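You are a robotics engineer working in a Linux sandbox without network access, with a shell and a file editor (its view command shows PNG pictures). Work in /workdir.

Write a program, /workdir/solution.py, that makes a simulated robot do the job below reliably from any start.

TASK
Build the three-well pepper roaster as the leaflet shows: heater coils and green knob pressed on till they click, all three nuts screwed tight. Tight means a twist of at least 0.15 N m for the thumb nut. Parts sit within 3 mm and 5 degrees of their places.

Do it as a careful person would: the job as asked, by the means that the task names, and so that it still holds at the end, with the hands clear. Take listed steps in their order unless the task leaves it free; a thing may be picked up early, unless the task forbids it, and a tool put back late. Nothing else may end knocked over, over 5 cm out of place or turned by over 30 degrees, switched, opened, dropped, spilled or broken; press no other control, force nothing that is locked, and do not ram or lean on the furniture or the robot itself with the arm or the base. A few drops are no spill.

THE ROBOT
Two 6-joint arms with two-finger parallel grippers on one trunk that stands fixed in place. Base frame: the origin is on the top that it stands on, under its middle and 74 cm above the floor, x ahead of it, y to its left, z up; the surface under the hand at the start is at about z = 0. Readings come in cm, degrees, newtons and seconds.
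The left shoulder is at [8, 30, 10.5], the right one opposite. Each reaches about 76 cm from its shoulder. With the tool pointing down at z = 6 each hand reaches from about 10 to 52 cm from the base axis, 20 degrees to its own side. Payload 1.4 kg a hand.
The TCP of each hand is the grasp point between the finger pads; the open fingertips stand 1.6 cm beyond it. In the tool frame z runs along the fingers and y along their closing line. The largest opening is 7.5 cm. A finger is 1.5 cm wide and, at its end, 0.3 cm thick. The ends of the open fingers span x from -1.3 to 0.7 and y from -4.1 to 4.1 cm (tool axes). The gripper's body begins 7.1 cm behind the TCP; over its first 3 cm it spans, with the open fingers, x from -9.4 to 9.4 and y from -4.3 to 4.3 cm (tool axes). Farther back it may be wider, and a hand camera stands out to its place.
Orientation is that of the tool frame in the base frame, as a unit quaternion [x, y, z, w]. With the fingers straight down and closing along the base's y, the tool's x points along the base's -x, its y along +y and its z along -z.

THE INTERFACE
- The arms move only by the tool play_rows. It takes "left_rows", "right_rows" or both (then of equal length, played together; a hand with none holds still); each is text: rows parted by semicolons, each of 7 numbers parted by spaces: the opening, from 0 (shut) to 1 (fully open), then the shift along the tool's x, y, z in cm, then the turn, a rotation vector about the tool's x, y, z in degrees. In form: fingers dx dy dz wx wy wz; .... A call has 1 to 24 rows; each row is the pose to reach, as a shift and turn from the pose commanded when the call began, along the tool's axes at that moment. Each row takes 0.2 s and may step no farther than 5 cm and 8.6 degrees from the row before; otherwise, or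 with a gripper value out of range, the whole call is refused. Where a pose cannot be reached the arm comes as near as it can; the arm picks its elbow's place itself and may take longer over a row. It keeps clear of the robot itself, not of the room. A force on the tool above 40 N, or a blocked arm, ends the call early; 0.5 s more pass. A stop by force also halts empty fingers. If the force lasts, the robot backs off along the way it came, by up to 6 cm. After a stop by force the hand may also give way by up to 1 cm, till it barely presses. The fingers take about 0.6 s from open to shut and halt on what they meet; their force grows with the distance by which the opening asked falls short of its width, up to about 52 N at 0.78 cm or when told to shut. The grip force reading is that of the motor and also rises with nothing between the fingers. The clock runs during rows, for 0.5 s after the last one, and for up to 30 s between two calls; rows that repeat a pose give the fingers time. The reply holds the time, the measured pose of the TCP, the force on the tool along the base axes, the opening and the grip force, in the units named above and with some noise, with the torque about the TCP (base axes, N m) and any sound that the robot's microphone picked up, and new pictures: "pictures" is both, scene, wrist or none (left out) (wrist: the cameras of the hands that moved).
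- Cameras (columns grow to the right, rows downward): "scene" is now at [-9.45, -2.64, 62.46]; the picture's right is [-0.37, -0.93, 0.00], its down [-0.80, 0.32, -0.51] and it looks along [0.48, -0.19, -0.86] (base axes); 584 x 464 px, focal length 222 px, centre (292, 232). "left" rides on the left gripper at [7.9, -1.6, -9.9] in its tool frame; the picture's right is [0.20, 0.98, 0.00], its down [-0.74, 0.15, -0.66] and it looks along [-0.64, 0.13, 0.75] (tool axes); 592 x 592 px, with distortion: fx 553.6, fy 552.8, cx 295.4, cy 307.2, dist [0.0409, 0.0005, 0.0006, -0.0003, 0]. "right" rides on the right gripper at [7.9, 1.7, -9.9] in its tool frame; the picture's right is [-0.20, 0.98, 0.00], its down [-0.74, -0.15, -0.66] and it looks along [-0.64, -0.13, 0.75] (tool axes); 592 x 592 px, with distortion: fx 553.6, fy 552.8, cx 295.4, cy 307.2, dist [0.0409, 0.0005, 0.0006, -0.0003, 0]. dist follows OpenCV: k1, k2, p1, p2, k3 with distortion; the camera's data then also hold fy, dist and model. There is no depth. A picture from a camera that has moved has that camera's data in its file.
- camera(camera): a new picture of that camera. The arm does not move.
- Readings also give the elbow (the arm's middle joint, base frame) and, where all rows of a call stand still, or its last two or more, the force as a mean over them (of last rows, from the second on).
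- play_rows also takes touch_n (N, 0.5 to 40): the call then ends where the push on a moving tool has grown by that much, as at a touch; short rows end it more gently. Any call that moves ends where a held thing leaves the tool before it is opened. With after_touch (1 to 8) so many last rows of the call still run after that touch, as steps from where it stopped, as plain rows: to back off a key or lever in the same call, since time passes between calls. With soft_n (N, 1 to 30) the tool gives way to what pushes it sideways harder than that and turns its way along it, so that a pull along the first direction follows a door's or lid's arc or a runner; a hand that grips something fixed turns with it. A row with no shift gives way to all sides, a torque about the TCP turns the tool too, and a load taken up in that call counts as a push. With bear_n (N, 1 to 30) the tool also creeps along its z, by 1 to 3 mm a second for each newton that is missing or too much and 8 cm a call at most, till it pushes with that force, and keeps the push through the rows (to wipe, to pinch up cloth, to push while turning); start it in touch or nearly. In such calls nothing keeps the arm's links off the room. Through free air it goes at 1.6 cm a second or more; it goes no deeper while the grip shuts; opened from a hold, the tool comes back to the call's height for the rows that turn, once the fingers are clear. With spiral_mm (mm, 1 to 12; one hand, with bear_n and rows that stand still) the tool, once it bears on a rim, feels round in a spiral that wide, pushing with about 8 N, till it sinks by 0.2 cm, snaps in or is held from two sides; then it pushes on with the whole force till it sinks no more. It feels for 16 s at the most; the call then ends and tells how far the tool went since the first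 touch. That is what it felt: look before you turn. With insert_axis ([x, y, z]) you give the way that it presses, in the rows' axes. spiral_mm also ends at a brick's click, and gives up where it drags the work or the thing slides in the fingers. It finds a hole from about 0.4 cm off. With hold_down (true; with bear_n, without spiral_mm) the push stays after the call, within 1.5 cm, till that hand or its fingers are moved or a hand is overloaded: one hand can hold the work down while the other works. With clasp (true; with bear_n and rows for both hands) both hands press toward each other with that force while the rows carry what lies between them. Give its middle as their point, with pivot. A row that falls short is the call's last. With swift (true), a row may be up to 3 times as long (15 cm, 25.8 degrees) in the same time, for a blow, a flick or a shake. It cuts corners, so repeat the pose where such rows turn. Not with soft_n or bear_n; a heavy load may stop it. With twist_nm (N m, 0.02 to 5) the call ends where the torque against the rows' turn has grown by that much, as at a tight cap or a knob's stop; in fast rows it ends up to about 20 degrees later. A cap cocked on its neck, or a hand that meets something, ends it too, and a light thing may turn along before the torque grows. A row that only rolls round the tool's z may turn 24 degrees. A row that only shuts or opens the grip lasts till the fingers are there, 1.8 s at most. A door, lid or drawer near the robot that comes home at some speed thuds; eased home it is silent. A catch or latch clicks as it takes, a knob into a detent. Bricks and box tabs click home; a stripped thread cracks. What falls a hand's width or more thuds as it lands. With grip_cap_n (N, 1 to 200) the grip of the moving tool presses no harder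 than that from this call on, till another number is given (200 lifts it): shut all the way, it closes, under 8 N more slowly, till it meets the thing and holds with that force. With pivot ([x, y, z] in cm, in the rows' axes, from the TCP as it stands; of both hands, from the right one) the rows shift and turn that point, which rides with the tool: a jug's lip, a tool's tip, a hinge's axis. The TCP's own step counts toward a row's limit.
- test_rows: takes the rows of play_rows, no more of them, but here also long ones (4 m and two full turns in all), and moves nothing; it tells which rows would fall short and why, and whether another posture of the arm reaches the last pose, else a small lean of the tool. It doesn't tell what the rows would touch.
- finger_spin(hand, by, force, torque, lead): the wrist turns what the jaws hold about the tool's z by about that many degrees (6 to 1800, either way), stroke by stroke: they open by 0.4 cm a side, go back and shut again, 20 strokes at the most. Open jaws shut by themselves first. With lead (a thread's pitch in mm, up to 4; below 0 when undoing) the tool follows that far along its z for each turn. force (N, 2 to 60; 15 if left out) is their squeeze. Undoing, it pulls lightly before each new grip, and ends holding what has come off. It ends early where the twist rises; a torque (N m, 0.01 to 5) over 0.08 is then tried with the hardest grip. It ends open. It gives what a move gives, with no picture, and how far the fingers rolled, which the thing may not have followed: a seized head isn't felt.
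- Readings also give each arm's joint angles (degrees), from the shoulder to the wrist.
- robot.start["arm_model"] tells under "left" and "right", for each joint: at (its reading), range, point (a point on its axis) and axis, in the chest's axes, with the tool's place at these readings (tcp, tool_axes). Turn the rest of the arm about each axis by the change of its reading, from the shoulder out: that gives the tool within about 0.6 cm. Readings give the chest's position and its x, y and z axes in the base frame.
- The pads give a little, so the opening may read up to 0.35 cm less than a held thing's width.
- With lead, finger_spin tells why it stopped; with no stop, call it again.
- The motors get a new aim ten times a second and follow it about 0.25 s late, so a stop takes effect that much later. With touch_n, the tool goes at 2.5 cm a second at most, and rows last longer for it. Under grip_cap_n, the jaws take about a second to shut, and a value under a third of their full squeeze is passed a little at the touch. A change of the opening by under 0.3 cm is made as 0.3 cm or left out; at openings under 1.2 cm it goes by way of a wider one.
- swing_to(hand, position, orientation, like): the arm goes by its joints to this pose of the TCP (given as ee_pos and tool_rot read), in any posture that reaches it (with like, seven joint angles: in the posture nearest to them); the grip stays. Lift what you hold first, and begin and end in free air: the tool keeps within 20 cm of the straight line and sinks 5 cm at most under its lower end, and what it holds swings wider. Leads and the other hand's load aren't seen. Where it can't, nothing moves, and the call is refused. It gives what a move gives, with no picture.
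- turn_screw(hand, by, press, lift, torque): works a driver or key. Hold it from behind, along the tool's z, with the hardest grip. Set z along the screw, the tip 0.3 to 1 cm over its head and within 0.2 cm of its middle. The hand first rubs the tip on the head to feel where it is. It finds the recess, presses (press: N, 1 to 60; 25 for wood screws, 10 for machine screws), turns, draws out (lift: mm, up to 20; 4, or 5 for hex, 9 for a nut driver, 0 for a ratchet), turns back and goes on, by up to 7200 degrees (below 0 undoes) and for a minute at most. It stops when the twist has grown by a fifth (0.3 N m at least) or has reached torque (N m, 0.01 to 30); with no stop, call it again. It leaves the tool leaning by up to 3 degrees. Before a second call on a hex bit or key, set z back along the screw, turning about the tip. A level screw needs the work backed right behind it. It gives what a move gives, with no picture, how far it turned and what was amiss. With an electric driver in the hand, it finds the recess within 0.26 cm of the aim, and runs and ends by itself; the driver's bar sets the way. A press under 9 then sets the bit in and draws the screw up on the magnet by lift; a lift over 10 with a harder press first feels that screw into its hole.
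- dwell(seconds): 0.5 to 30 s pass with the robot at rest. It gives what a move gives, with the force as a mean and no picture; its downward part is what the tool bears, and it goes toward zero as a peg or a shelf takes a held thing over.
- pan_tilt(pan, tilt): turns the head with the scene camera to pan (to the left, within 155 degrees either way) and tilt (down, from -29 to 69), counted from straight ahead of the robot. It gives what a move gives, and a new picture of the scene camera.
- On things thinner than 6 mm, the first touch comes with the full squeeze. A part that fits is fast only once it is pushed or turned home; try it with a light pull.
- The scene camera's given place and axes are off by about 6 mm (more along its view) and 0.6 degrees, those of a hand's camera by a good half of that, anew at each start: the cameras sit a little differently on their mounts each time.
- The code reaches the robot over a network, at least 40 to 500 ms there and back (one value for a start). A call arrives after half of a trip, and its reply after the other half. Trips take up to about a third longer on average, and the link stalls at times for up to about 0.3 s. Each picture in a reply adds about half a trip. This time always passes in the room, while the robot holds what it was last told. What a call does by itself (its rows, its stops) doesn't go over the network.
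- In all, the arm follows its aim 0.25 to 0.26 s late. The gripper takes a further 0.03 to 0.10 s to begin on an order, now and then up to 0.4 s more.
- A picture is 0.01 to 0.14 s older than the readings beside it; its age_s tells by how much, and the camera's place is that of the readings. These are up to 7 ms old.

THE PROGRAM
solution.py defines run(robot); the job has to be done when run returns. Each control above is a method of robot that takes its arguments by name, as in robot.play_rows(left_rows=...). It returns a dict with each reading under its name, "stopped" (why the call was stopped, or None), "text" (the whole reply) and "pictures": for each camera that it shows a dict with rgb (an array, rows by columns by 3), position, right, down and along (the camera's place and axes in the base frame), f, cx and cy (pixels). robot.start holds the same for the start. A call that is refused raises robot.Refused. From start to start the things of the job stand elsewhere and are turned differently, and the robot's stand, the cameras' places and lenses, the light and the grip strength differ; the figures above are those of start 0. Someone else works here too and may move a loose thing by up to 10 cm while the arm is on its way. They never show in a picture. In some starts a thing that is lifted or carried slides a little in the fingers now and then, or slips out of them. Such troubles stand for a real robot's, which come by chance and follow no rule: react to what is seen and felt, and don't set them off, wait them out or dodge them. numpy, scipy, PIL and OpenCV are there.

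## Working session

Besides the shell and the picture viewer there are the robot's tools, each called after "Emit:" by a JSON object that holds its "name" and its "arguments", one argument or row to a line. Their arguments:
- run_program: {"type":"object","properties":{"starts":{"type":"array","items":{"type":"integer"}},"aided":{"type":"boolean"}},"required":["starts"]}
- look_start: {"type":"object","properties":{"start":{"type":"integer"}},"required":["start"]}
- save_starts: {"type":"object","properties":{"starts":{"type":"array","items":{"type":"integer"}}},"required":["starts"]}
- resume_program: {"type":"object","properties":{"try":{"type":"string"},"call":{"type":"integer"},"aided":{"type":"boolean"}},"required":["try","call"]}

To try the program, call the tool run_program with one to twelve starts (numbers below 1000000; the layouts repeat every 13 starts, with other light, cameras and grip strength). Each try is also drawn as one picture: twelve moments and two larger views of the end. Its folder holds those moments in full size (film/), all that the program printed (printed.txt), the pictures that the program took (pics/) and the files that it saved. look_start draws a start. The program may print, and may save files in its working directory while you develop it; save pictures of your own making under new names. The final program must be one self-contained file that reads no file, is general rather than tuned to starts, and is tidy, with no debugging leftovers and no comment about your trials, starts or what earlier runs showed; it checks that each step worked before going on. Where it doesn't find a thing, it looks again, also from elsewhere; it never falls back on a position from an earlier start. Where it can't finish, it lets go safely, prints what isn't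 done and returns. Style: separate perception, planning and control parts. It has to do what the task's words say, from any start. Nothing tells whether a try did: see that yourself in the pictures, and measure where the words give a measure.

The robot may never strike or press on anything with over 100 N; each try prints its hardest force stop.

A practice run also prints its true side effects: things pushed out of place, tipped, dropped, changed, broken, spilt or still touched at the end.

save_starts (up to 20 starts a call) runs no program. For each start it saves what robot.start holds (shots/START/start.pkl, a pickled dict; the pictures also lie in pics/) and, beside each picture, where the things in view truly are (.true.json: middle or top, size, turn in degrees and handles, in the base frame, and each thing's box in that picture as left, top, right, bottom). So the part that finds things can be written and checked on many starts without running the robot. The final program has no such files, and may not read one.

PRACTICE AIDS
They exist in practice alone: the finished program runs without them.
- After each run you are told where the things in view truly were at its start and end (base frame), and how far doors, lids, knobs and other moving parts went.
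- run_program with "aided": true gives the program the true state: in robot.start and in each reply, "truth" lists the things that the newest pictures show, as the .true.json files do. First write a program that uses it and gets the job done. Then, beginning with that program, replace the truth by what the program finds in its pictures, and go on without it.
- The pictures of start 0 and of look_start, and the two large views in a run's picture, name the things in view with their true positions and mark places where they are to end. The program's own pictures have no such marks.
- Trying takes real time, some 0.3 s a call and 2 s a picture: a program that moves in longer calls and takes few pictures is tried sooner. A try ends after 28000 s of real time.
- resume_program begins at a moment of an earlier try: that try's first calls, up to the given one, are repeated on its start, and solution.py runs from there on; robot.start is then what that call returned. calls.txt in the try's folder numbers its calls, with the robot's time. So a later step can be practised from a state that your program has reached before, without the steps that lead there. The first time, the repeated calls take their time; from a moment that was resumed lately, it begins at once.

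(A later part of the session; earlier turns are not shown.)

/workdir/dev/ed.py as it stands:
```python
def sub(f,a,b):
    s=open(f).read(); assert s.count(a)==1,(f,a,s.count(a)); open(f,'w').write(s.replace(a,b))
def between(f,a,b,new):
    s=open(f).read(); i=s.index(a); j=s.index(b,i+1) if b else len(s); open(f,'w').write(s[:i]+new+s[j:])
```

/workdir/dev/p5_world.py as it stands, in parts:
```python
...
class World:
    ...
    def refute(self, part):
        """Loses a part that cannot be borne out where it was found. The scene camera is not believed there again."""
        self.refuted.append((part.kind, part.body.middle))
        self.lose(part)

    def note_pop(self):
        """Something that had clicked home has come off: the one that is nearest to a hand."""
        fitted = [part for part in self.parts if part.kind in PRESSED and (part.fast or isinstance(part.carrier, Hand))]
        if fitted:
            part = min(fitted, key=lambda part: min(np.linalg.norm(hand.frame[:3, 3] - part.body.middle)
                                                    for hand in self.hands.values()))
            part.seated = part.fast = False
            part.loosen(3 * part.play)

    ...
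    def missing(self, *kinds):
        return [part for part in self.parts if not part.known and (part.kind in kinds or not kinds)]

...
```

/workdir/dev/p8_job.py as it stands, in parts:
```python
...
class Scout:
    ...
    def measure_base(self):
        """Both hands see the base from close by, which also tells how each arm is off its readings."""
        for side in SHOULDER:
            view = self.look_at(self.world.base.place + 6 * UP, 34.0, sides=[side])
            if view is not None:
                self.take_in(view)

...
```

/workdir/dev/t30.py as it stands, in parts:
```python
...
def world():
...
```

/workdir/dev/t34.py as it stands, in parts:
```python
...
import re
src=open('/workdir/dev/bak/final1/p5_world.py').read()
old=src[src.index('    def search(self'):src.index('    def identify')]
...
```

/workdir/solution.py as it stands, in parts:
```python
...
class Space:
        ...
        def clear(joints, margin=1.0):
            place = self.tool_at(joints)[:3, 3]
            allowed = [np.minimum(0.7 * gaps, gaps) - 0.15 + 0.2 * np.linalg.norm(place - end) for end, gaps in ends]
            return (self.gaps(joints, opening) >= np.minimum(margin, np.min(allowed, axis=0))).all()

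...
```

```bash
cd /workdir/dev; sed -n 1,127p p8_job.py; sed -n 100,191p p4_fit.py
```

```text
# ======================================================================================
# The job: looking for the parts
# ======================================================================================
SAFE_HEIGHT, MOST_LOOKS = 24.0, 12


class Scout:
    """Moves the cameras about till the parts are known."""

    def __init__(self, rig):
        self.rig, self.world = rig, rig.world

    def take_in(self, view, crowded=False):
        """Checks all the known parts that a view shows, and searches it for the others.

        A lost part may lie any way round, and is too easily mistaken in a view that is `crowded` by an arm.
        """
        self.world.find_all(view, self.world.built())
        self.world.check_loose(view)
        for kind in COUNTS:
            if not (crowded and any(part.suspect for part in self.world.missing(kind))):
                self.world.search(view, kind)
        if len(self.world.built()) == 1:
            self.world.orient_base(view)
        self.world.take_bounds()
        self.world.note_searched(view)
        if view.camera.carrier is None:
            self.world.note_leaflet(view)

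    def look_at(self, target, distance, elevations=(50, 65, 85), azimuths=range(0, 360, 30), sides=SHOULDER):
        """The view of a point from a hand's camera, or None if no arm can get there."""
        floor = max([0.0] + [part.body.height for part in self.world.missing()])
        for side in sorted(sides, key=lambda side: abs(flat_distance(SHOULDER[side], target) - 28)):
            arm = self.rig.use(side)
            space = arm.space(floor)
            choices = chain(space.viewpoints(target, distance, elevations, azimuths),
                            space.viewpoints(target, 0.75 * distance, (45, 60, 75), azimuths))
            for joints in islice(choices, 3):
                try:
                    arm.travel(joints, WIDEST, floor)
                except Trouble:
                    continue
                return arm.view()
        return None

    def look_round(self, spot, elevations):
        """A wide view of the table round a spot, or None. Close to a shoulder, the camera has to aim farther out."""
        shoulder = min(SHOULDER.values(), key=partial(flat_distance, spot))
        targets = [spot + way * unit((spot - shoulder) * (1, 1, 0)) for way in (0, 6, 9, 12)]
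        return next(filter(None, (self.look_at(target, 40.0, elevations) for target in targets)), None)

    def overlook(self, swing=None):
        """The scene camera's view with the arms drawn in."""
        for arm in self.rig.arms.values():
            arm.park(swing)
        return self.rig.view("scene")

    def search(self):
        """Looks for whatever is missing: from above, with the arms one way and the other, then from close by."""
        for swing in (None, 20.0):
            if self.world.missing():
                self.take_in(self.overlook(swing))
        for count in range(MOST_LOOKS):
            spot = self.world.likeliest_spot(self.world.missing()[0]) if self.world.missing() else None
            if spot is None:
                break
            view = self.look_round(spot, (60, 75, 88) if count % 2 else (75, 88))
            if view is not None:
                self.take_in(view)

    def measure_base(self):
        """Both hands see the base from close by, which also tells how each arm is off its readings."""
        for side in SHOULDER:
            view = self.look_at(self.world.base.place + 6 * UP, 34.0, sides=[side])
            if view is not None:
                self.take_in(view)

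    def survey(self):
        for arm in self.rig.arms.values():
            self.rig.view(arm.side, self.rig.robot.start)
            arm.withdraw(30.0)
        for _ in range(2):
            self.search()
            if self.world.base.known:
                return self.measure_base()
            self.world.unsearched[:] = 1.0
        raise Trouble("the base is not to be found")

    def follow_base(self):
        """Finds the base again after it has been moved, by the largest thing on it."""
        view, base = self.overlook(), self.world.base
        outer = max(self.world.built(), key=lambda part: self.world.edges_in_view(view, part))
        base.loosen(spread_of((5, 5, 0), (0, 0, 8)))
        self.world.find(view, outer, (0,))
        self.world.find_all(view, self.world.built())

    def examine(self, part):
        """Looks from close by how a suspect part rests. The ends of one that lies show best along its axis."""
        distance = 19.0 + part.body.height
        for _ in range(2):
            endwise = part.fallen and lean(part.frame) < 120
            azimuths = bearing(part.frame[:3, 2]) + np.array([0, 25, -25, 180, 155, 205]) if endwise else range(0, 360, 30)
            view = (self.look_at(part.body.middle, distance, (40, 55), azimuths)
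                    or self.look_at(part.body.middle, distance + 5, (50, 65, 80)))
            if view is not None:
                self.world.find_all(view, self.world.built())
                self.world.identify(view, part)
            if view is None or endwise or not (part.known and part.fallen):
                break
        part.suspect = not part.known

    def refresh(self, kind):
        """Makes sure that the picture of the table is up to date before a part of this kind is fetched."""
        self.take_in(self.rig.view("scene"), crowded=True)
        for _ in range(3):
            if self.world.missing():
                self.search()
            suspects = [part for part in self.world.parts if part.known and part.suspect]
            for part in suspects:
                self.examine(part)
            if all(part.known for part in suspects):
                break
        self.world.take_bounds()
        if self.world.missing(kind):
            self.world.unsearched[:] = 1.0


    beside = (ndimage.binary_dilation(square, iterations=2) & ~ndimage.binary_dilation(square)).ravel()
    beside |= (ndimage.binary_fill_holes(square) & ~square).ravel()
    points = np.where(on_body[:, None], eye + unit(targets - eye) * distance[:, None], targets)
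    groups = [(look, points[material == look]) for look in set(material[on_body]) if look not in FAINT]
    groups = [(look, found) for look, found in groups if len(found) >= 0.04 * on_body.sum()] + [(MAT, points[beside])]
    return [(look, found[np.linspace(0, len(found) - 1, min(len(found), 30)).astype(int)]) for look, found in groups]


def yaws_of(kind, tilt):
    """Enough yaws to try a part at, as far as they make a difference."""
    return range(0, 360, 30) if tilt % 180 else range(0, PERIOD.get(kind, 20), 20)


def likely_poses(view, kind, tilt, free, count):
    """Poses on the table at which the picture has this kind's colours, each after its score, best first."""
    body = Body(SHAPES[kind], resting(kind, tilt))
    grid = table_grid(np.clip(body.radius / 4.5, 0.3, 1.3))
    middles = grid + body.middle
    sight = unit(view.eye - middles)
    usable = (view.depth(middles) > 5) & (np.abs(view.project(middles) - view.centre) < view.centre).all(-1) & free(grid)
    elevations = np.round(np.degrees(np.arcsin(sight[..., 2])) / 12) * 12
    tones, maps = _tone(cv2.GaussianBlur(view.rgb, (0, 0), 0.8)), {}
    scores, yaws = np.zeros(usable.shape), np.zeros(usable.shape)
    for elevation in np.unique(elevations[usable]):
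        cells = usable & (elevations == elevation)
        toward = unit(sight[cells] * (1, 1, 0))
        axes = np.stack([toward, np.cross(UP, toward), np.broadcast_to(UP, toward.shape)], 1)
        for yaw in yaws_of(kind, tilt):
            logs, weights, hidden = 0.0, 0.0, 0.0
            for look, points in _probes(Body(body.solids, pose(rotation=about_z(yaw)) @ body.frame), elevation):
                if look not in maps:
                    maps[look] = np.pad(np.where(view.hidden, UNSEEN, likeness(tones, look)), 1, constant_values=UNSEEN)
                pixels = view.project(grid[cells][:, None] + points @ axes) + 1.5
                pixels = np.clip(pixels, 0, np.array(maps[look].shape[::-1]) - 1).astype(int)
                seen = maps[look][pixels[..., 1], pixels[..., 0]]
                weight = np.sqrt(len(points))
                logs, weights = logs + weight * np.log(seen.mean(1) + 0.02), weights + weight
                hidden = hidden + weight * np.isclose(seen, UNSEEN).mean(1)
            score = np.exp(logs / weights) * (hidden < 0.45 * weights)
            yaws[cells] = np.where(score > scores[cells], yaw + np.degrees(np.arctan2(toward[:, 1], toward[:, 0])),
                                   yaws[cells])
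            scores[cells] = np.maximum(score, scores[cells])
    peaks = np.argwhere((scores == ndimage.maximum_filter(scores, 7)) & (scores > 0.3))
    peaks = sorted(map(tuple, peaks), key=lambda peak: -scores[peak])[:count]
    return [(scores[peak], pose(grid[peak], about_z(yaws[peak])) @ body.frame) for peak in peaks]


def _surface(view, body, others):
    """A grid over a body: the materials that it should show (UNKNOWN where hidden), and the picture's colours."""
    steps = np.linspace(-1, 1, 61) * np.hypot(body.radius, body.height / 2)
    targets = (body.middle + steps[:, None, None] * view.frame[:3, 0] + steps[:, None] * view.frame[:3, 1]).reshape(-1, 3)
    rays, pixels = unit(targets - view.eye), view.project(targets)
    distance, material = cast(view.eye, rays, [body])
    shown = ~np.isin(material, (MAT, STEEL)) & (distance < cast(view.eye, rays, others)[0]) & (view.sight(pixels) > distance)
    soft = cv2.GaussianBlur(view.rgb, (0, 0), 0.025 * body.radius * view.focal[0] / max(view.depth(body.middle), 5))
    return np.where(shown, material, UNKNOWN), view.sample(soft, pixels[None])[0]


def in_the_open(view, body, others):
    """The share of a body that the others do not hide."""
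    with_others, alone = (np.sum(_surface(view, body, bodies)[0] != UNKNOWN) for bodies in (others, []))
    return with_others / max(alone, 1)


def is_blue(colours):
    return (colours[..., 2] > 1.25 * colours[..., 0]) & (colours[..., 2] > 1.05 * colours[..., 1])


def mat_showing(view, body, others):
    """The share of a body's visible surface at which the picture shows the blue mat instead."""
    material, colours = _surface(view, body, others)
    shown = ~np.isin(material, (UNKNOWN, SHADE))
    return is_blue(colours[shown]).mean() if shown.any() else 0.0


def shading_favours(view, rival, body, others):
    """Whether the light and dark patches in the picture agree better with a rival pose of a body, about the same middle."""
    (first, colours), (second, _) = _surface(view, rival, others), _surface(view, body, others)
    errors = np.log((colours.sum(1) + 30) / (LOOKS[[first, second]].sum(-1) + 30))
    alike, unlike = (first != UNKNOWN) & (first == second), (first != UNKNOWN) & (second != UNKNOWN) & (first != second)
    misfit = np.abs(errors[:, unlike] - np.median(errors[0, alike])).sum(1) if alike.any() else np.zeros(2)
    return misfit[0] < misfit[1]


def box_showing(view, frame):
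    """How well a view bears out the dark control box of a base at this pose, from -1 to 1."""
    spots = carry(frame, [SHAFT + (x, y, 2.2) for x in (-1.2, 0, 1.0) for y in (-1.1, 1.1)])
    pixels = view.project(spots)
    tones = _tone(view.sample(view.rgb, pixels[None])[0])
    return np.mean((likeness(tones, BLACK) - likeness(tones, MAT)) * (view.sight(pixels) > 1e3))
```

```bash
cd /workdir/dev; python - <<'E'
from ed import *
sub('p5_world.py','''    def note_pop(self):
''','''    def forget_search(self):
        """After a search in vain, every place is open again."""
        self.unsearched[:] = 1.0
        self.refuted.clear()

    def note_pop(self):
''')
sub('p8_job.py','''                return self.measure_base()
            self.world.unsearched[:] = 1.0
''','''                return self.measure_base()
            self.world.forget_search()
''')
sub('p8_job.py','''        if self.world.missing(kind):
            self.world.unsearched[:] = 1.0
''','''        if self.world.missing(kind):
            self.world.forget_search()
''')
sub('p5_world.py','''"""Loses a part that cannot be borne out where it was found. The scene camera is not believed there again."""''','''"""Loses a part that cannot be borne out where it was found. The scene camera is no longer believed there."""''')
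E
cat p[0-9]_*.py > ../solution.py; python -m py_compile ../solution.py; python unused.py; wc ../solution.py; sed -n 128,529p p8_job.py
```

```text
def run
undefined []
long lines 0 130
  2550  15603 131353 ../solution.py
# ======================================================================================
# The job: taking a part and fitting it
# ======================================================================================
NUDGES = [(0, 0, 0), (0, 0, 0), (0.16, 0, 0), (-0.16, 0, 0), (0, 0.16, 0), (0, -0.16, 0)]
PRESSES, LIGHT_PULL = (8, 15, 22, 28, 33, 37, 52), 4.5
RUNNING_GRIP, TIGHT, STIFFENING, WRIST_FRICTION = 20, 0.25, 0.09, 0.15


class BaseMoved(Trouble):
    """The base is not where it was."""


class WrongWayUp(Trouble):
    """The held part has to be turned over."""


def holds(arm, width):
    return abs(arm.hand.gap + 0.1 - width) < min(0.45, 0.5 * width)


class Fitter:
    """Takes parts, and sets, presses or screws them in place. It counts the clicks, and keeps the nuts' last twists."""

    def __init__(self, rig):
        self.rig, self.world, self.base = rig, rig.world, rig.world.base
        self.clicks, self.twists = 0, []

    def look(self, arm, part):
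        """Finds a part with the hand's camera. At the base, all that is built tells where the hand is."""
        view = arm.view()
        if part.carrier is None:
            seen = self.world.is_there(view, part)
            if seen and self.world.check_loose(view, without=[part]):
                raise Trouble(f"something beside the {part.kind} has been moved")
            return seen
        self.check_base(view, part)
        if part is not arm.load:
            return self.world.find(view, part, least_share=0.35).good
        if not self.world.find_held(view, part):
            raise Trouble(f"the {part.kind} has shifted in the fingers")
        return True

    def check_base(self, view, part):
        fits = self.world.find_all(view, [other for other in self.world.built() if other is not part])
        if fits and max(fit.share for fit in fits.values()) < 0.2:
            raise BaseMoved("the base is not where it was")

    def height(self, part, goal):
        """How far a part is above a pose on the base."""
        return part.place[2] - (self.base.frame @ goal)[2, 3]

    def tool_for(self, part, goal, lift=0.0):
        """Where the tool has to be for the held part to be this far above a pose on the base."""
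        return shifted(self.base.frame @ goal, lift * UP) @ inverse(part.relative)

    @staticmethod
    def check_hold(arm, part):
        if not holds(arm, part.width):
            raise Trouble(f"the fingers do not hold the {part.kind}")

    def keep_sight(self, arm, part):
        if not self.look(arm, part):
            self.world.lose(part)
            raise Trouble(f"the {part.kind} is not where it was")

    def pick(self, arm, part, plan):
        hold, part.width = plan.hold, plan.width
        lift, within = clearing_lift(part.body, part.frame @ hold), np.clip(0.3 * (plan.opening - plan.width), 0.1, 0.2)
        part.failed_grasps.append((plan.side, plan.pitch))
        arm.go_above(part.frame @ hold, (lift + 3, lift + 1.5, lift), plan.opening)
        for count in range(4):
            self.keep_sight(arm, part)
            if count and arm.miss(shifted(part.frame @ hold, (lift - 0.4) * UP)) < 1.3 * within:
                break
            arm.settle(shifted(part.frame @ hold, (lift - 0.4) * UP), within)
        if part.carrier is None:
            part.suspect, part.taken_from = True, part.body.middle * (1, 1, 0)
        arm.ease(part.frame @ hold, 0.4)
        self.keep_sight(arm, part)
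        if arm.miss(part.frame @ hold) > 0.25 and arm.hand.frame[2, 3] < (part.frame @ hold)[2, 3] + 0.5:
            arm.settle(part.frame @ hold, 0.2, tries=2)
        if arm.miss(part.frame @ hold) > 0.45:
            raise Trouble(f"the fingers do not get round the {part.kind}")
        relative = inverse(arm.hand.frame) @ part.frame
        arm.grip(0.0)
        self.check_hold(arm, part)
        squared = pose(rotation=aligning(relative[:3, 2], unit(relative[:3, 2] * (1, 0, 1)))) @ relative
        squared[1, 3] = np.sign(relative[1, 3]) * GRIPS[part.kind].aside
        part.ride(arm.hand, squared)
        arm.load = part
        arm.rise(2.5)
        self.check_hold(arm, part)
        self.world.find_held(arm.view(), part)

    def bring(self, arm):
        """Carries the held part over its seat. Gives the pose on the base that it is to take."""
        part, top = arm.load, GRIPS[arm.load.kind].gates[0] + HOVER
        stance = seat_stance(Space(self.world, arm.side, None, [part]), part.kind, self.base.frame @ pose(part.seat),
                             inverse(part.relative), least_gap=-0.3)
        if stance is None:
            raise Trouble(f"the {arm.side} arm cannot set the {part.kind} down")
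        goal = pose(part.seat, about_z(stance.yaw))
        arm.go_above(self.tool_for(part, goal), top + np.array([5.0 if part.kind == "knob" else 2.5, 1.5, 0.5, 0.0]))
        self.check_hold(arm, part)
        part.loosen(part.play)
        self.look(arm, part)
        arm.settle(self.tool_for(part, goal, top), 0.15, tries=2)
        self.look(arm, part)
        if GRIPS[part.kind].circle:
            self.check_base(self.rig.view("scene"), part)
        return goal

    def align(self, arm, goal, lift):
        """Holds the part exactly over a pose, as checked in a picture."""
        for _ in range(3):
            arm.settle(self.tool_for(arm.load, goal, lift), 0.06)
            self.look(arm, arm.load)
            if arm.miss(self.tool_for(arm.load, goal, lift)) < 0.09:
                break

    def sink(self, arm, goal, gate, bottom):
        """Lowers the part through a gate in short stages. Tells whether it followed."""
        part, grip, first = arm.load, GRIPS[arm.load.kind], max(gate - 0.8, bottom)
        if grip.circle and gate == grip.gates[-1]:
            arm.ease(self.tool_for(part, goal, bottom - 0.1), 0.035, CALMING[3::2], grip.circle)
            return self.height(part, goal) < first
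        for level in np.linspace(first, bottom, 1 + int(np.ceil((first - bottom) / 2.5))):
            tool = self.tool_for(part, goal, level)
            arm.ease(tool, 0.15 if level == first else 0.45, CALMING[3::2])
            if self.height(part, goal) > level + 0.35 and grip.coax:
                arm.push(tool, part.place, np.r_[np.full(16, grip.coax), np.zeros(5)], 1.1)
            if self.height(part, goal) > level + 0.35:
                return False
        return True

    def lower(self, arm, goal):
        """Threads the held part through its gates. Where it hangs, it is lifted and tried again a little aside."""
        grip = GRIPS[arm.load.kind]
        for gate, bottom in zip(grip.gates, [gate + 0.5 for gate in grip.gates[1:]] + [grip.rest - 0.1]):
            for nudge in NUDGES:
                self.align(arm, shifted(goal, nudge), gate + 0.35)
                if self.sink(arm, shifted(goal, nudge), gate, bottom):
                    break
                arm.rise(max(gate + 0.6 - self.height(arm.load, goal), 0.3))
                arm.load.loosen(arm.load.play)
                self.base.loosen(0.3 * self.base.play)
                self.look(arm, arm.load)
            else:
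                raise Trouble(f"the {arm.load.kind} does not go in")

    def press(self, arm, goal):
        """Pushes the held part home, harder and harder till it clicks. Without a click, a light pull tells."""
        part, before = arm.load, 0.0
        tool = shifted(arm.hand.frame, -max(self.height(part, goal), 0.0) * UP)
        for force in PRESSES:
            if arm.clicked:
                break
            stopped = arm.push(tool, part.place, np.r_[np.linspace(before, force, 4)[1:], force], 0.5)
            before = 0.0 if stopped else force
        arm.push(tool, part.place, np.linspace(before, 0, 5))
        self.clicks += arm.clicked
        if not arm.clicked:
            pressed = self.height(part, goal)
            arm.push(tool, part.place, np.full(12, -LIGHT_PULL), 1.0)
            if self.height(part, goal) > pressed + 0.2 or pressed > 0.3:
                raise Trouble(f"the {part.kind} did not click")
            arm.push(tool, part.place, np.zeros(3))

    def feel_thread(self, arm, goal):
        """A nut that is the right way up comes to rest on the thread. One that slides over it is taken off again."""
        nut, clear = arm.load, GRIPS["nut"].rest / 2
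        arm.ease(self.tool_for(nut, goal, -0.05), 0.3, CALMING[3::2])
        if self.height(nut, goal) < clear:
            nut.loosen(2 * nut.play)
            self.look(arm, nut)
        if self.height(nut, goal) < clear:
            arm.rise(3.0)
            nut.ride(arm.hand, inverse(arm.hand.frame) @ nut.body.upended)
            raise WrongWayUp("the nut is the wrong way up")

    @staticmethod
    def let_go(arm, part, opening):
        arm.load = None
        arm.grip(opening)
        arm.rise(clearing_lift(part.body, arm.hand.frame))

    def sits_right(self, arm, part):
        """Looks whether a part that has been let go rests on its seat."""
        part.loosen(spread_of((0, 0, 0.1), 0))
        seen = self.look(arm, part)
        off = part.relative[:3, 3] - part.seat
        return seen and off[2] < GRIPS[part.kind].rest + 0.25 and np.hypot(*off[:2]) < 0.3 and lean(part.relative) < 4

    def fit(self, arm):
        """Puts the held part in its place and checks that it sits there."""
        part, pressed = arm.load, arm.load.kind in PRESSED
        goal = self.bring(arm)
        arm.sounds = []
        self.lower(arm, goal)
        if pressed:
            self.press(arm, goal)
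        elif part.kind == "nut":
            self.feel_thread(arm, goal)
        part.sit_on(self.base, goal if pressed else shifted(goal, 0.93 * GRIPS[part.kind].rest * UP))
        part.seated = part.fast = pressed
        self.let_go(arm, part, GRIPS[part.kind].release)
        self.base.loosen(0.2 * self.base.play)
        if not (self.sits_right(arm, part) or pressed):
            arm.withdraw(arm.hand.frame[2, 3] + 4)
            if not self.sits_right(arm, part):
                raise Trouble(f"the {part.kind} does not sit right")
        if not pressed:
            part.seated, part.fast = True, part.kind != "nut"

    def put_down(self, arm):
        """Sets the held part on a free spot of the table, else where it came from; upright if that can be done."""
        part, opening = arm.load, min(arm.load.width + 1.8, WIDEST)
        space, hold = Space(self.world, arm.side, None, [part]), inverse(part.relative)
        found = (plan_setting_down(space, part.kind, hold, opening, free_spots(self.world, part))
                 or plan_setting_down(space, part.kind, hold, opening, [pose(part.taken_from)]))
        if found is None:
            raise Trouble(f"there is no room to put the {part.kind} down")
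        tool = found[1]
        arm.go_above(tool, (5, 3, 1.5))
        part.loosen(part.play)
        self.world.find_held(arm.view(), part)
        tool = off_table(shifted(tool, -Body(SHAPES[part.kind], tool @ part.relative).levels[0] * UP))
        arm.settle(shifted(tool, 1.2 * UP), 0.2, tries=2)
        arm.ease(shifted(tool, -0.3 * UP), 0.2)
        part.suspect = True
        part.rest_at(part.frame if lean(part.frame) > 77 else pose(part.place), 0.5)
        self.let_go(arm, part, opening)

    def screw(self, nut):
        """Turns a nut that sits on its rod, stroke by stroke, till it is tight."""
        opening, goal = GRIPS["nut"].opening, pose(nut.seat)
        side, grasp, first, last = plan_turning([Space(self.world, side, None, [nut], alone=True) for side in SHOULDER],
                                                self.base.frame @ goal)
        arm, yaw, free_twists = self.rig.use(side), (first + last) / 2, []

        def tool(angle):
            return self.base.frame @ goal @ pose(max(self.height(nut, goal), NUT_GRIP_LIFT) * UP, about_z(angle)) @ grasp

        def stroke(start, end, gap, **options):
            count = 1 + int(abs(end - start) / 7.5)
            shares = np.r_[0.0, 0.4, np.arange(1, count), count - 0.4, count] / count
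            arm.sweep([tool(start + share * (end - start)) for share in shares], gap, 0.0 if gap else 1.5, nut.place, **options)
            return end

        arm.go_above(tool(yaw), (3.5, 2.5, 1.8), opening)
        self.look(arm, nut)
        arm.settle(tool(yaw), 0.12, tries=3)
        for count in range(int(3600 / (first - last))):
            stroke(yaw, first, opening)
            if count % 3 == 0:
                self.look(arm, nut)
            arm.grip(0.0)
            self.check_hold(arm, nut)
            yaw = stroke(first, first - 20, 0.0)
            free_twists.append(min(arm.twist, WRIST_FRICTION))
            twists = [arm.twist - np.median(free_twists)]
            while max(twists[-3:]) > STIFFENING and max(twists) < TIGHT and yaw - 7 > last:
                yaw = stroke(yaw, yaw - 7, 0.0)
                twists.append(arm.twist - np.median(free_twists))
            if max(twists) >= TIGHT and self.height(nut, goal) < 0.2:
                nut.sit_on(self.base, goal)
                nut.fast = True
                self.twists.append(max(twists))
                return self.let_go(arm, nut, GRIPS["nut"].release)
            yaw = stroke(yaw, last, 0.0, grip_cap_n=RUNNING_GRIP)
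            nut.local = shifted(nut.local, -np.clip(self.height(nut, goal), 0.0, (first - last) / 360 * THREAD_PITCH) * UP)
            nut.loosen(spread_of((0, 0, 0.03), 0))
            arm.grip(opening)
        raise Trouble("the nut did not get tight")


# ======================================================================================
# The job: the leaflet's steps
# ======================================================================================
STEPS = ("coil", "well", "shell", "plate", "nut", "lid", "knob")
MOST_SETBACKS, TRIES_IN_HAND = 10, 2


class Job:
    """Works through the leaflet. `mishaps` are what may interrupt it: a step, a call, or a fit that does not work out."""

    def __init__(self, robot):
        self.rig = Rig(robot)
        self.world, self.arms = self.rig.world, self.rig.arms
        self.scout, self.fitter = Scout(self.rig), Fitter(self.rig)
        self.tries_in_hand, self.mishaps = 0, (Trouble, robot.Refused, ValueError, cv2.error)

    def undone(self, kind):
        return [part for part in self.world.parts if part.kind == kind and not part.fast]

    def shift(self, part):
        """Picks a part up only to put it down elsewhere. Tells whether there was a way to."""
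        plan = plan_shifting(self.world, part)
        if plan is not None:
            self.tries_in_hand = TRIES_IN_HAND
            part.awkward_places.append(part.body.middle)
            self.fitter.pick(self.rig.use(plan.side), part, plan)
        return plan is not None

    def fetch(self, kind):
        """Picks up the next part of a kind.

        One that has fallen over, or that no arm can bring to its seat, is first stood on a better spot.
        If it cannot even be taken, its nearest neighbour is moved away, and if that fails too, it is searched for anew.
        """
        self.scout.refresh(kind)
        loose = [part for part in self.undone(kind) if part.known]
        if not loose:
            raise Trouble(f"a {kind} is not to be found")
        if any(self.shift(part) for part in loose if part.fallen):
            return
        part, seat, plan = (loose[0], None, None) if all(part.fallen for part in loose) else next_transfer(self.world, kind)
        if plan is not None:
            part.seat, self.tries_in_hand = seat, 0
            self.fitter.pick(self.rig.use(plan.side), part, plan)
        elif not any(map(self.shift, [part] * (not part.fallen) + self.world.neighbours(part))):
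            if part.carrier is None:
                self.world.refute(part)
            raise Trouble(f"no arm can take the {kind}")

    def advance(self, kind):
        """Does the next thing toward having all parts of a kind in place."""
        busy = [arm for arm in self.arms.values() if arm.load is not None]
        on_rods = [part for part in self.undone(kind) if part.seated]
        if busy and self.tries_in_hand < TRIES_IN_HAND:
            self.tries_in_hand += 1
            self.fitter.fit(busy[0])
        elif busy:
            self.fitter.put_down(busy[0])
        elif on_rods:
            self.fitter.screw(on_rods[0])
        else:
            self.fetch(kind)

    def recover(self, trouble):
        """Takes stock of what the hands hold, and draws them clear of the work."""
        for arm in self.arms.values():
            if arm.load is not None and not holds(arm, arm.load.width):
                self.world.lose(arm.load)
                arm.load = None
            if arm.load is None and arm.opening == 0:
                arm.grip(min(arm.hand.gap + 1.8, WIDEST))
            arm.withdraw(SAFE_HEIGHT + (0.0 if arm.load is None else GRIPS[arm.load.kind].tip - 4))
        if isinstance(trouble, BaseMoved):
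            self.scout.follow_base()
        elif isinstance(trouble, WrongWayUp):
            self.tries_in_hand = TRIES_IN_HAND

    def step(self, kind):
        """One of the leaflet's steps, taken up again after each setback."""
        setbacks, trouble = 0, None
        for _ in range(4 * (COUNTS[kind] + MOST_SETBACKS)):
            try:
                if trouble is not None:
                    self.recover(trouble)
                if not self.undone(kind):
                    return
                trouble = None
                self.advance(kind)
            except self.mishaps as error:
                setbacks, trouble = setbacks + 1, error
                print(f"Setback: {error}.")
                if setbacks > MOST_SETBACKS:
                    break
        raise Trouble(f"the step with the {kind} cannot be finished")

    def build(self):
        self.scout.survey()
        for kind in STEPS:
            self.step(kind)

    def wind_up(self):
        """Puts down what is still held, and takes the hands clear."""
        for arm in self.arms.values():
            try:
                if arm.load is not None:
                    self.fitter.put_down(arm)
                arm.withdraw(SAFE_HEIGHT)
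                arm.park()
            except self.mishaps as error:
                print(f"The {arm.side} hand could not be taken clear: {error}.")

    def report(self):
        left = [f"{len(self.undone(kind))} {kind}(s)" for kind in STEPS if self.undone(kind)]
        twists = ", ".join(f"{twist:.2f} N m" for twist in self.fitter.twists) or "none"
        print("Not fitted: " + ", ".join(left) + "." if left else "The roaster is built.",
              f"Clicks heard: {self.fitter.clicks}. Nuts tightened with: {twists}.")


def run(robot):
    job = Job(robot)
    try:
        job.build()
    except job.mishaps as error:
        print(f"Stopped: {error}.")
    job.wind_up()
    job.report()
```

```bash
cd /workdir/dev; mkdir -p bak/final2; cp p[0-9]_*.py ../solution.py bak/final2/; grep -n "open(\|pickle\|truth\|\.true\|imwrite\|start [0-9]" ../solution.py; sed -n 1,40p ../solution.py
```

```text
792:def in_the_open(view, body, others):
917:        return self.footing @ tool_pose(self.side, self.true_joints)
1028:            capsules = arm_capsules(side, hand.true_joints)
1207:        part.known = (in_the_open(view, part.body, self.bodies(without=[part])) > 0.35
1338:        self.footing, self.errors, self.here = hand.footing, hand.errors(hand.joints), hand.true_joints
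1342:        joints = PARKED[other] if alone else world.hands[other].true_joints
1887:        resting = self.aim_for(self.hand.true_joints)
1901:        if np.abs(self.hand.true_joints - goal).max() > 8:
1930:        steps, ways = np.diff([self.hand.true_joints, *path], axis=0), [np.zeros(6)]
1977:            self.aim = self.aim + max(gain, 0.4) * np.clip(self.hand.true_joints - goal, -2.5, 2.5)
"""Assembles the three-well pepper roaster with two arms.

Layout: geometry helpers, the parts' shapes, perception, planning, control, the job.
Lengths are in cm, angles in degrees, poses are 4 x 4 matrices in the robot's base frame.
"""
from functools import partial
from itertools import chain, islice, permutations, product, takewhile, tee

import cv2
import numpy as np
from scipy import ndimage
from scipy.linalg import block_diag
from scipy.spatial import ConvexHull
from scipy.spatial.distance import cdist
from scipy.spatial.transform import Rotation

# ======================================================================================
# Geometry helpers
# ======================================================================================
UP, ORIGIN = np.array([0.0, 0.0, 1.0]), np.zeros(3)


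def turn(vector):
    """Rotation matrix of a rotation vector in degrees."""
    return cv2.Rodrigues(np.radians(np.asarray(vector, float)))[0]


def turn_vector(matrix):
    return Rotation.from_matrix(matrix).as_rotvec(degrees=True)


def about_x(angle):
    c, s = np.cos(np.radians(angle)), np.sin(np.radians(angle))
    return np.array([[1, 0, 0], [0, c, -s], [0, s, c]])


def about_y(angle):
    c, s = np.cos(np.radians(angle)), np.sin(np.radians(angle))
    return np.array([[c, 0, s], [0, 1, 0], [-s, 0, c]])
```

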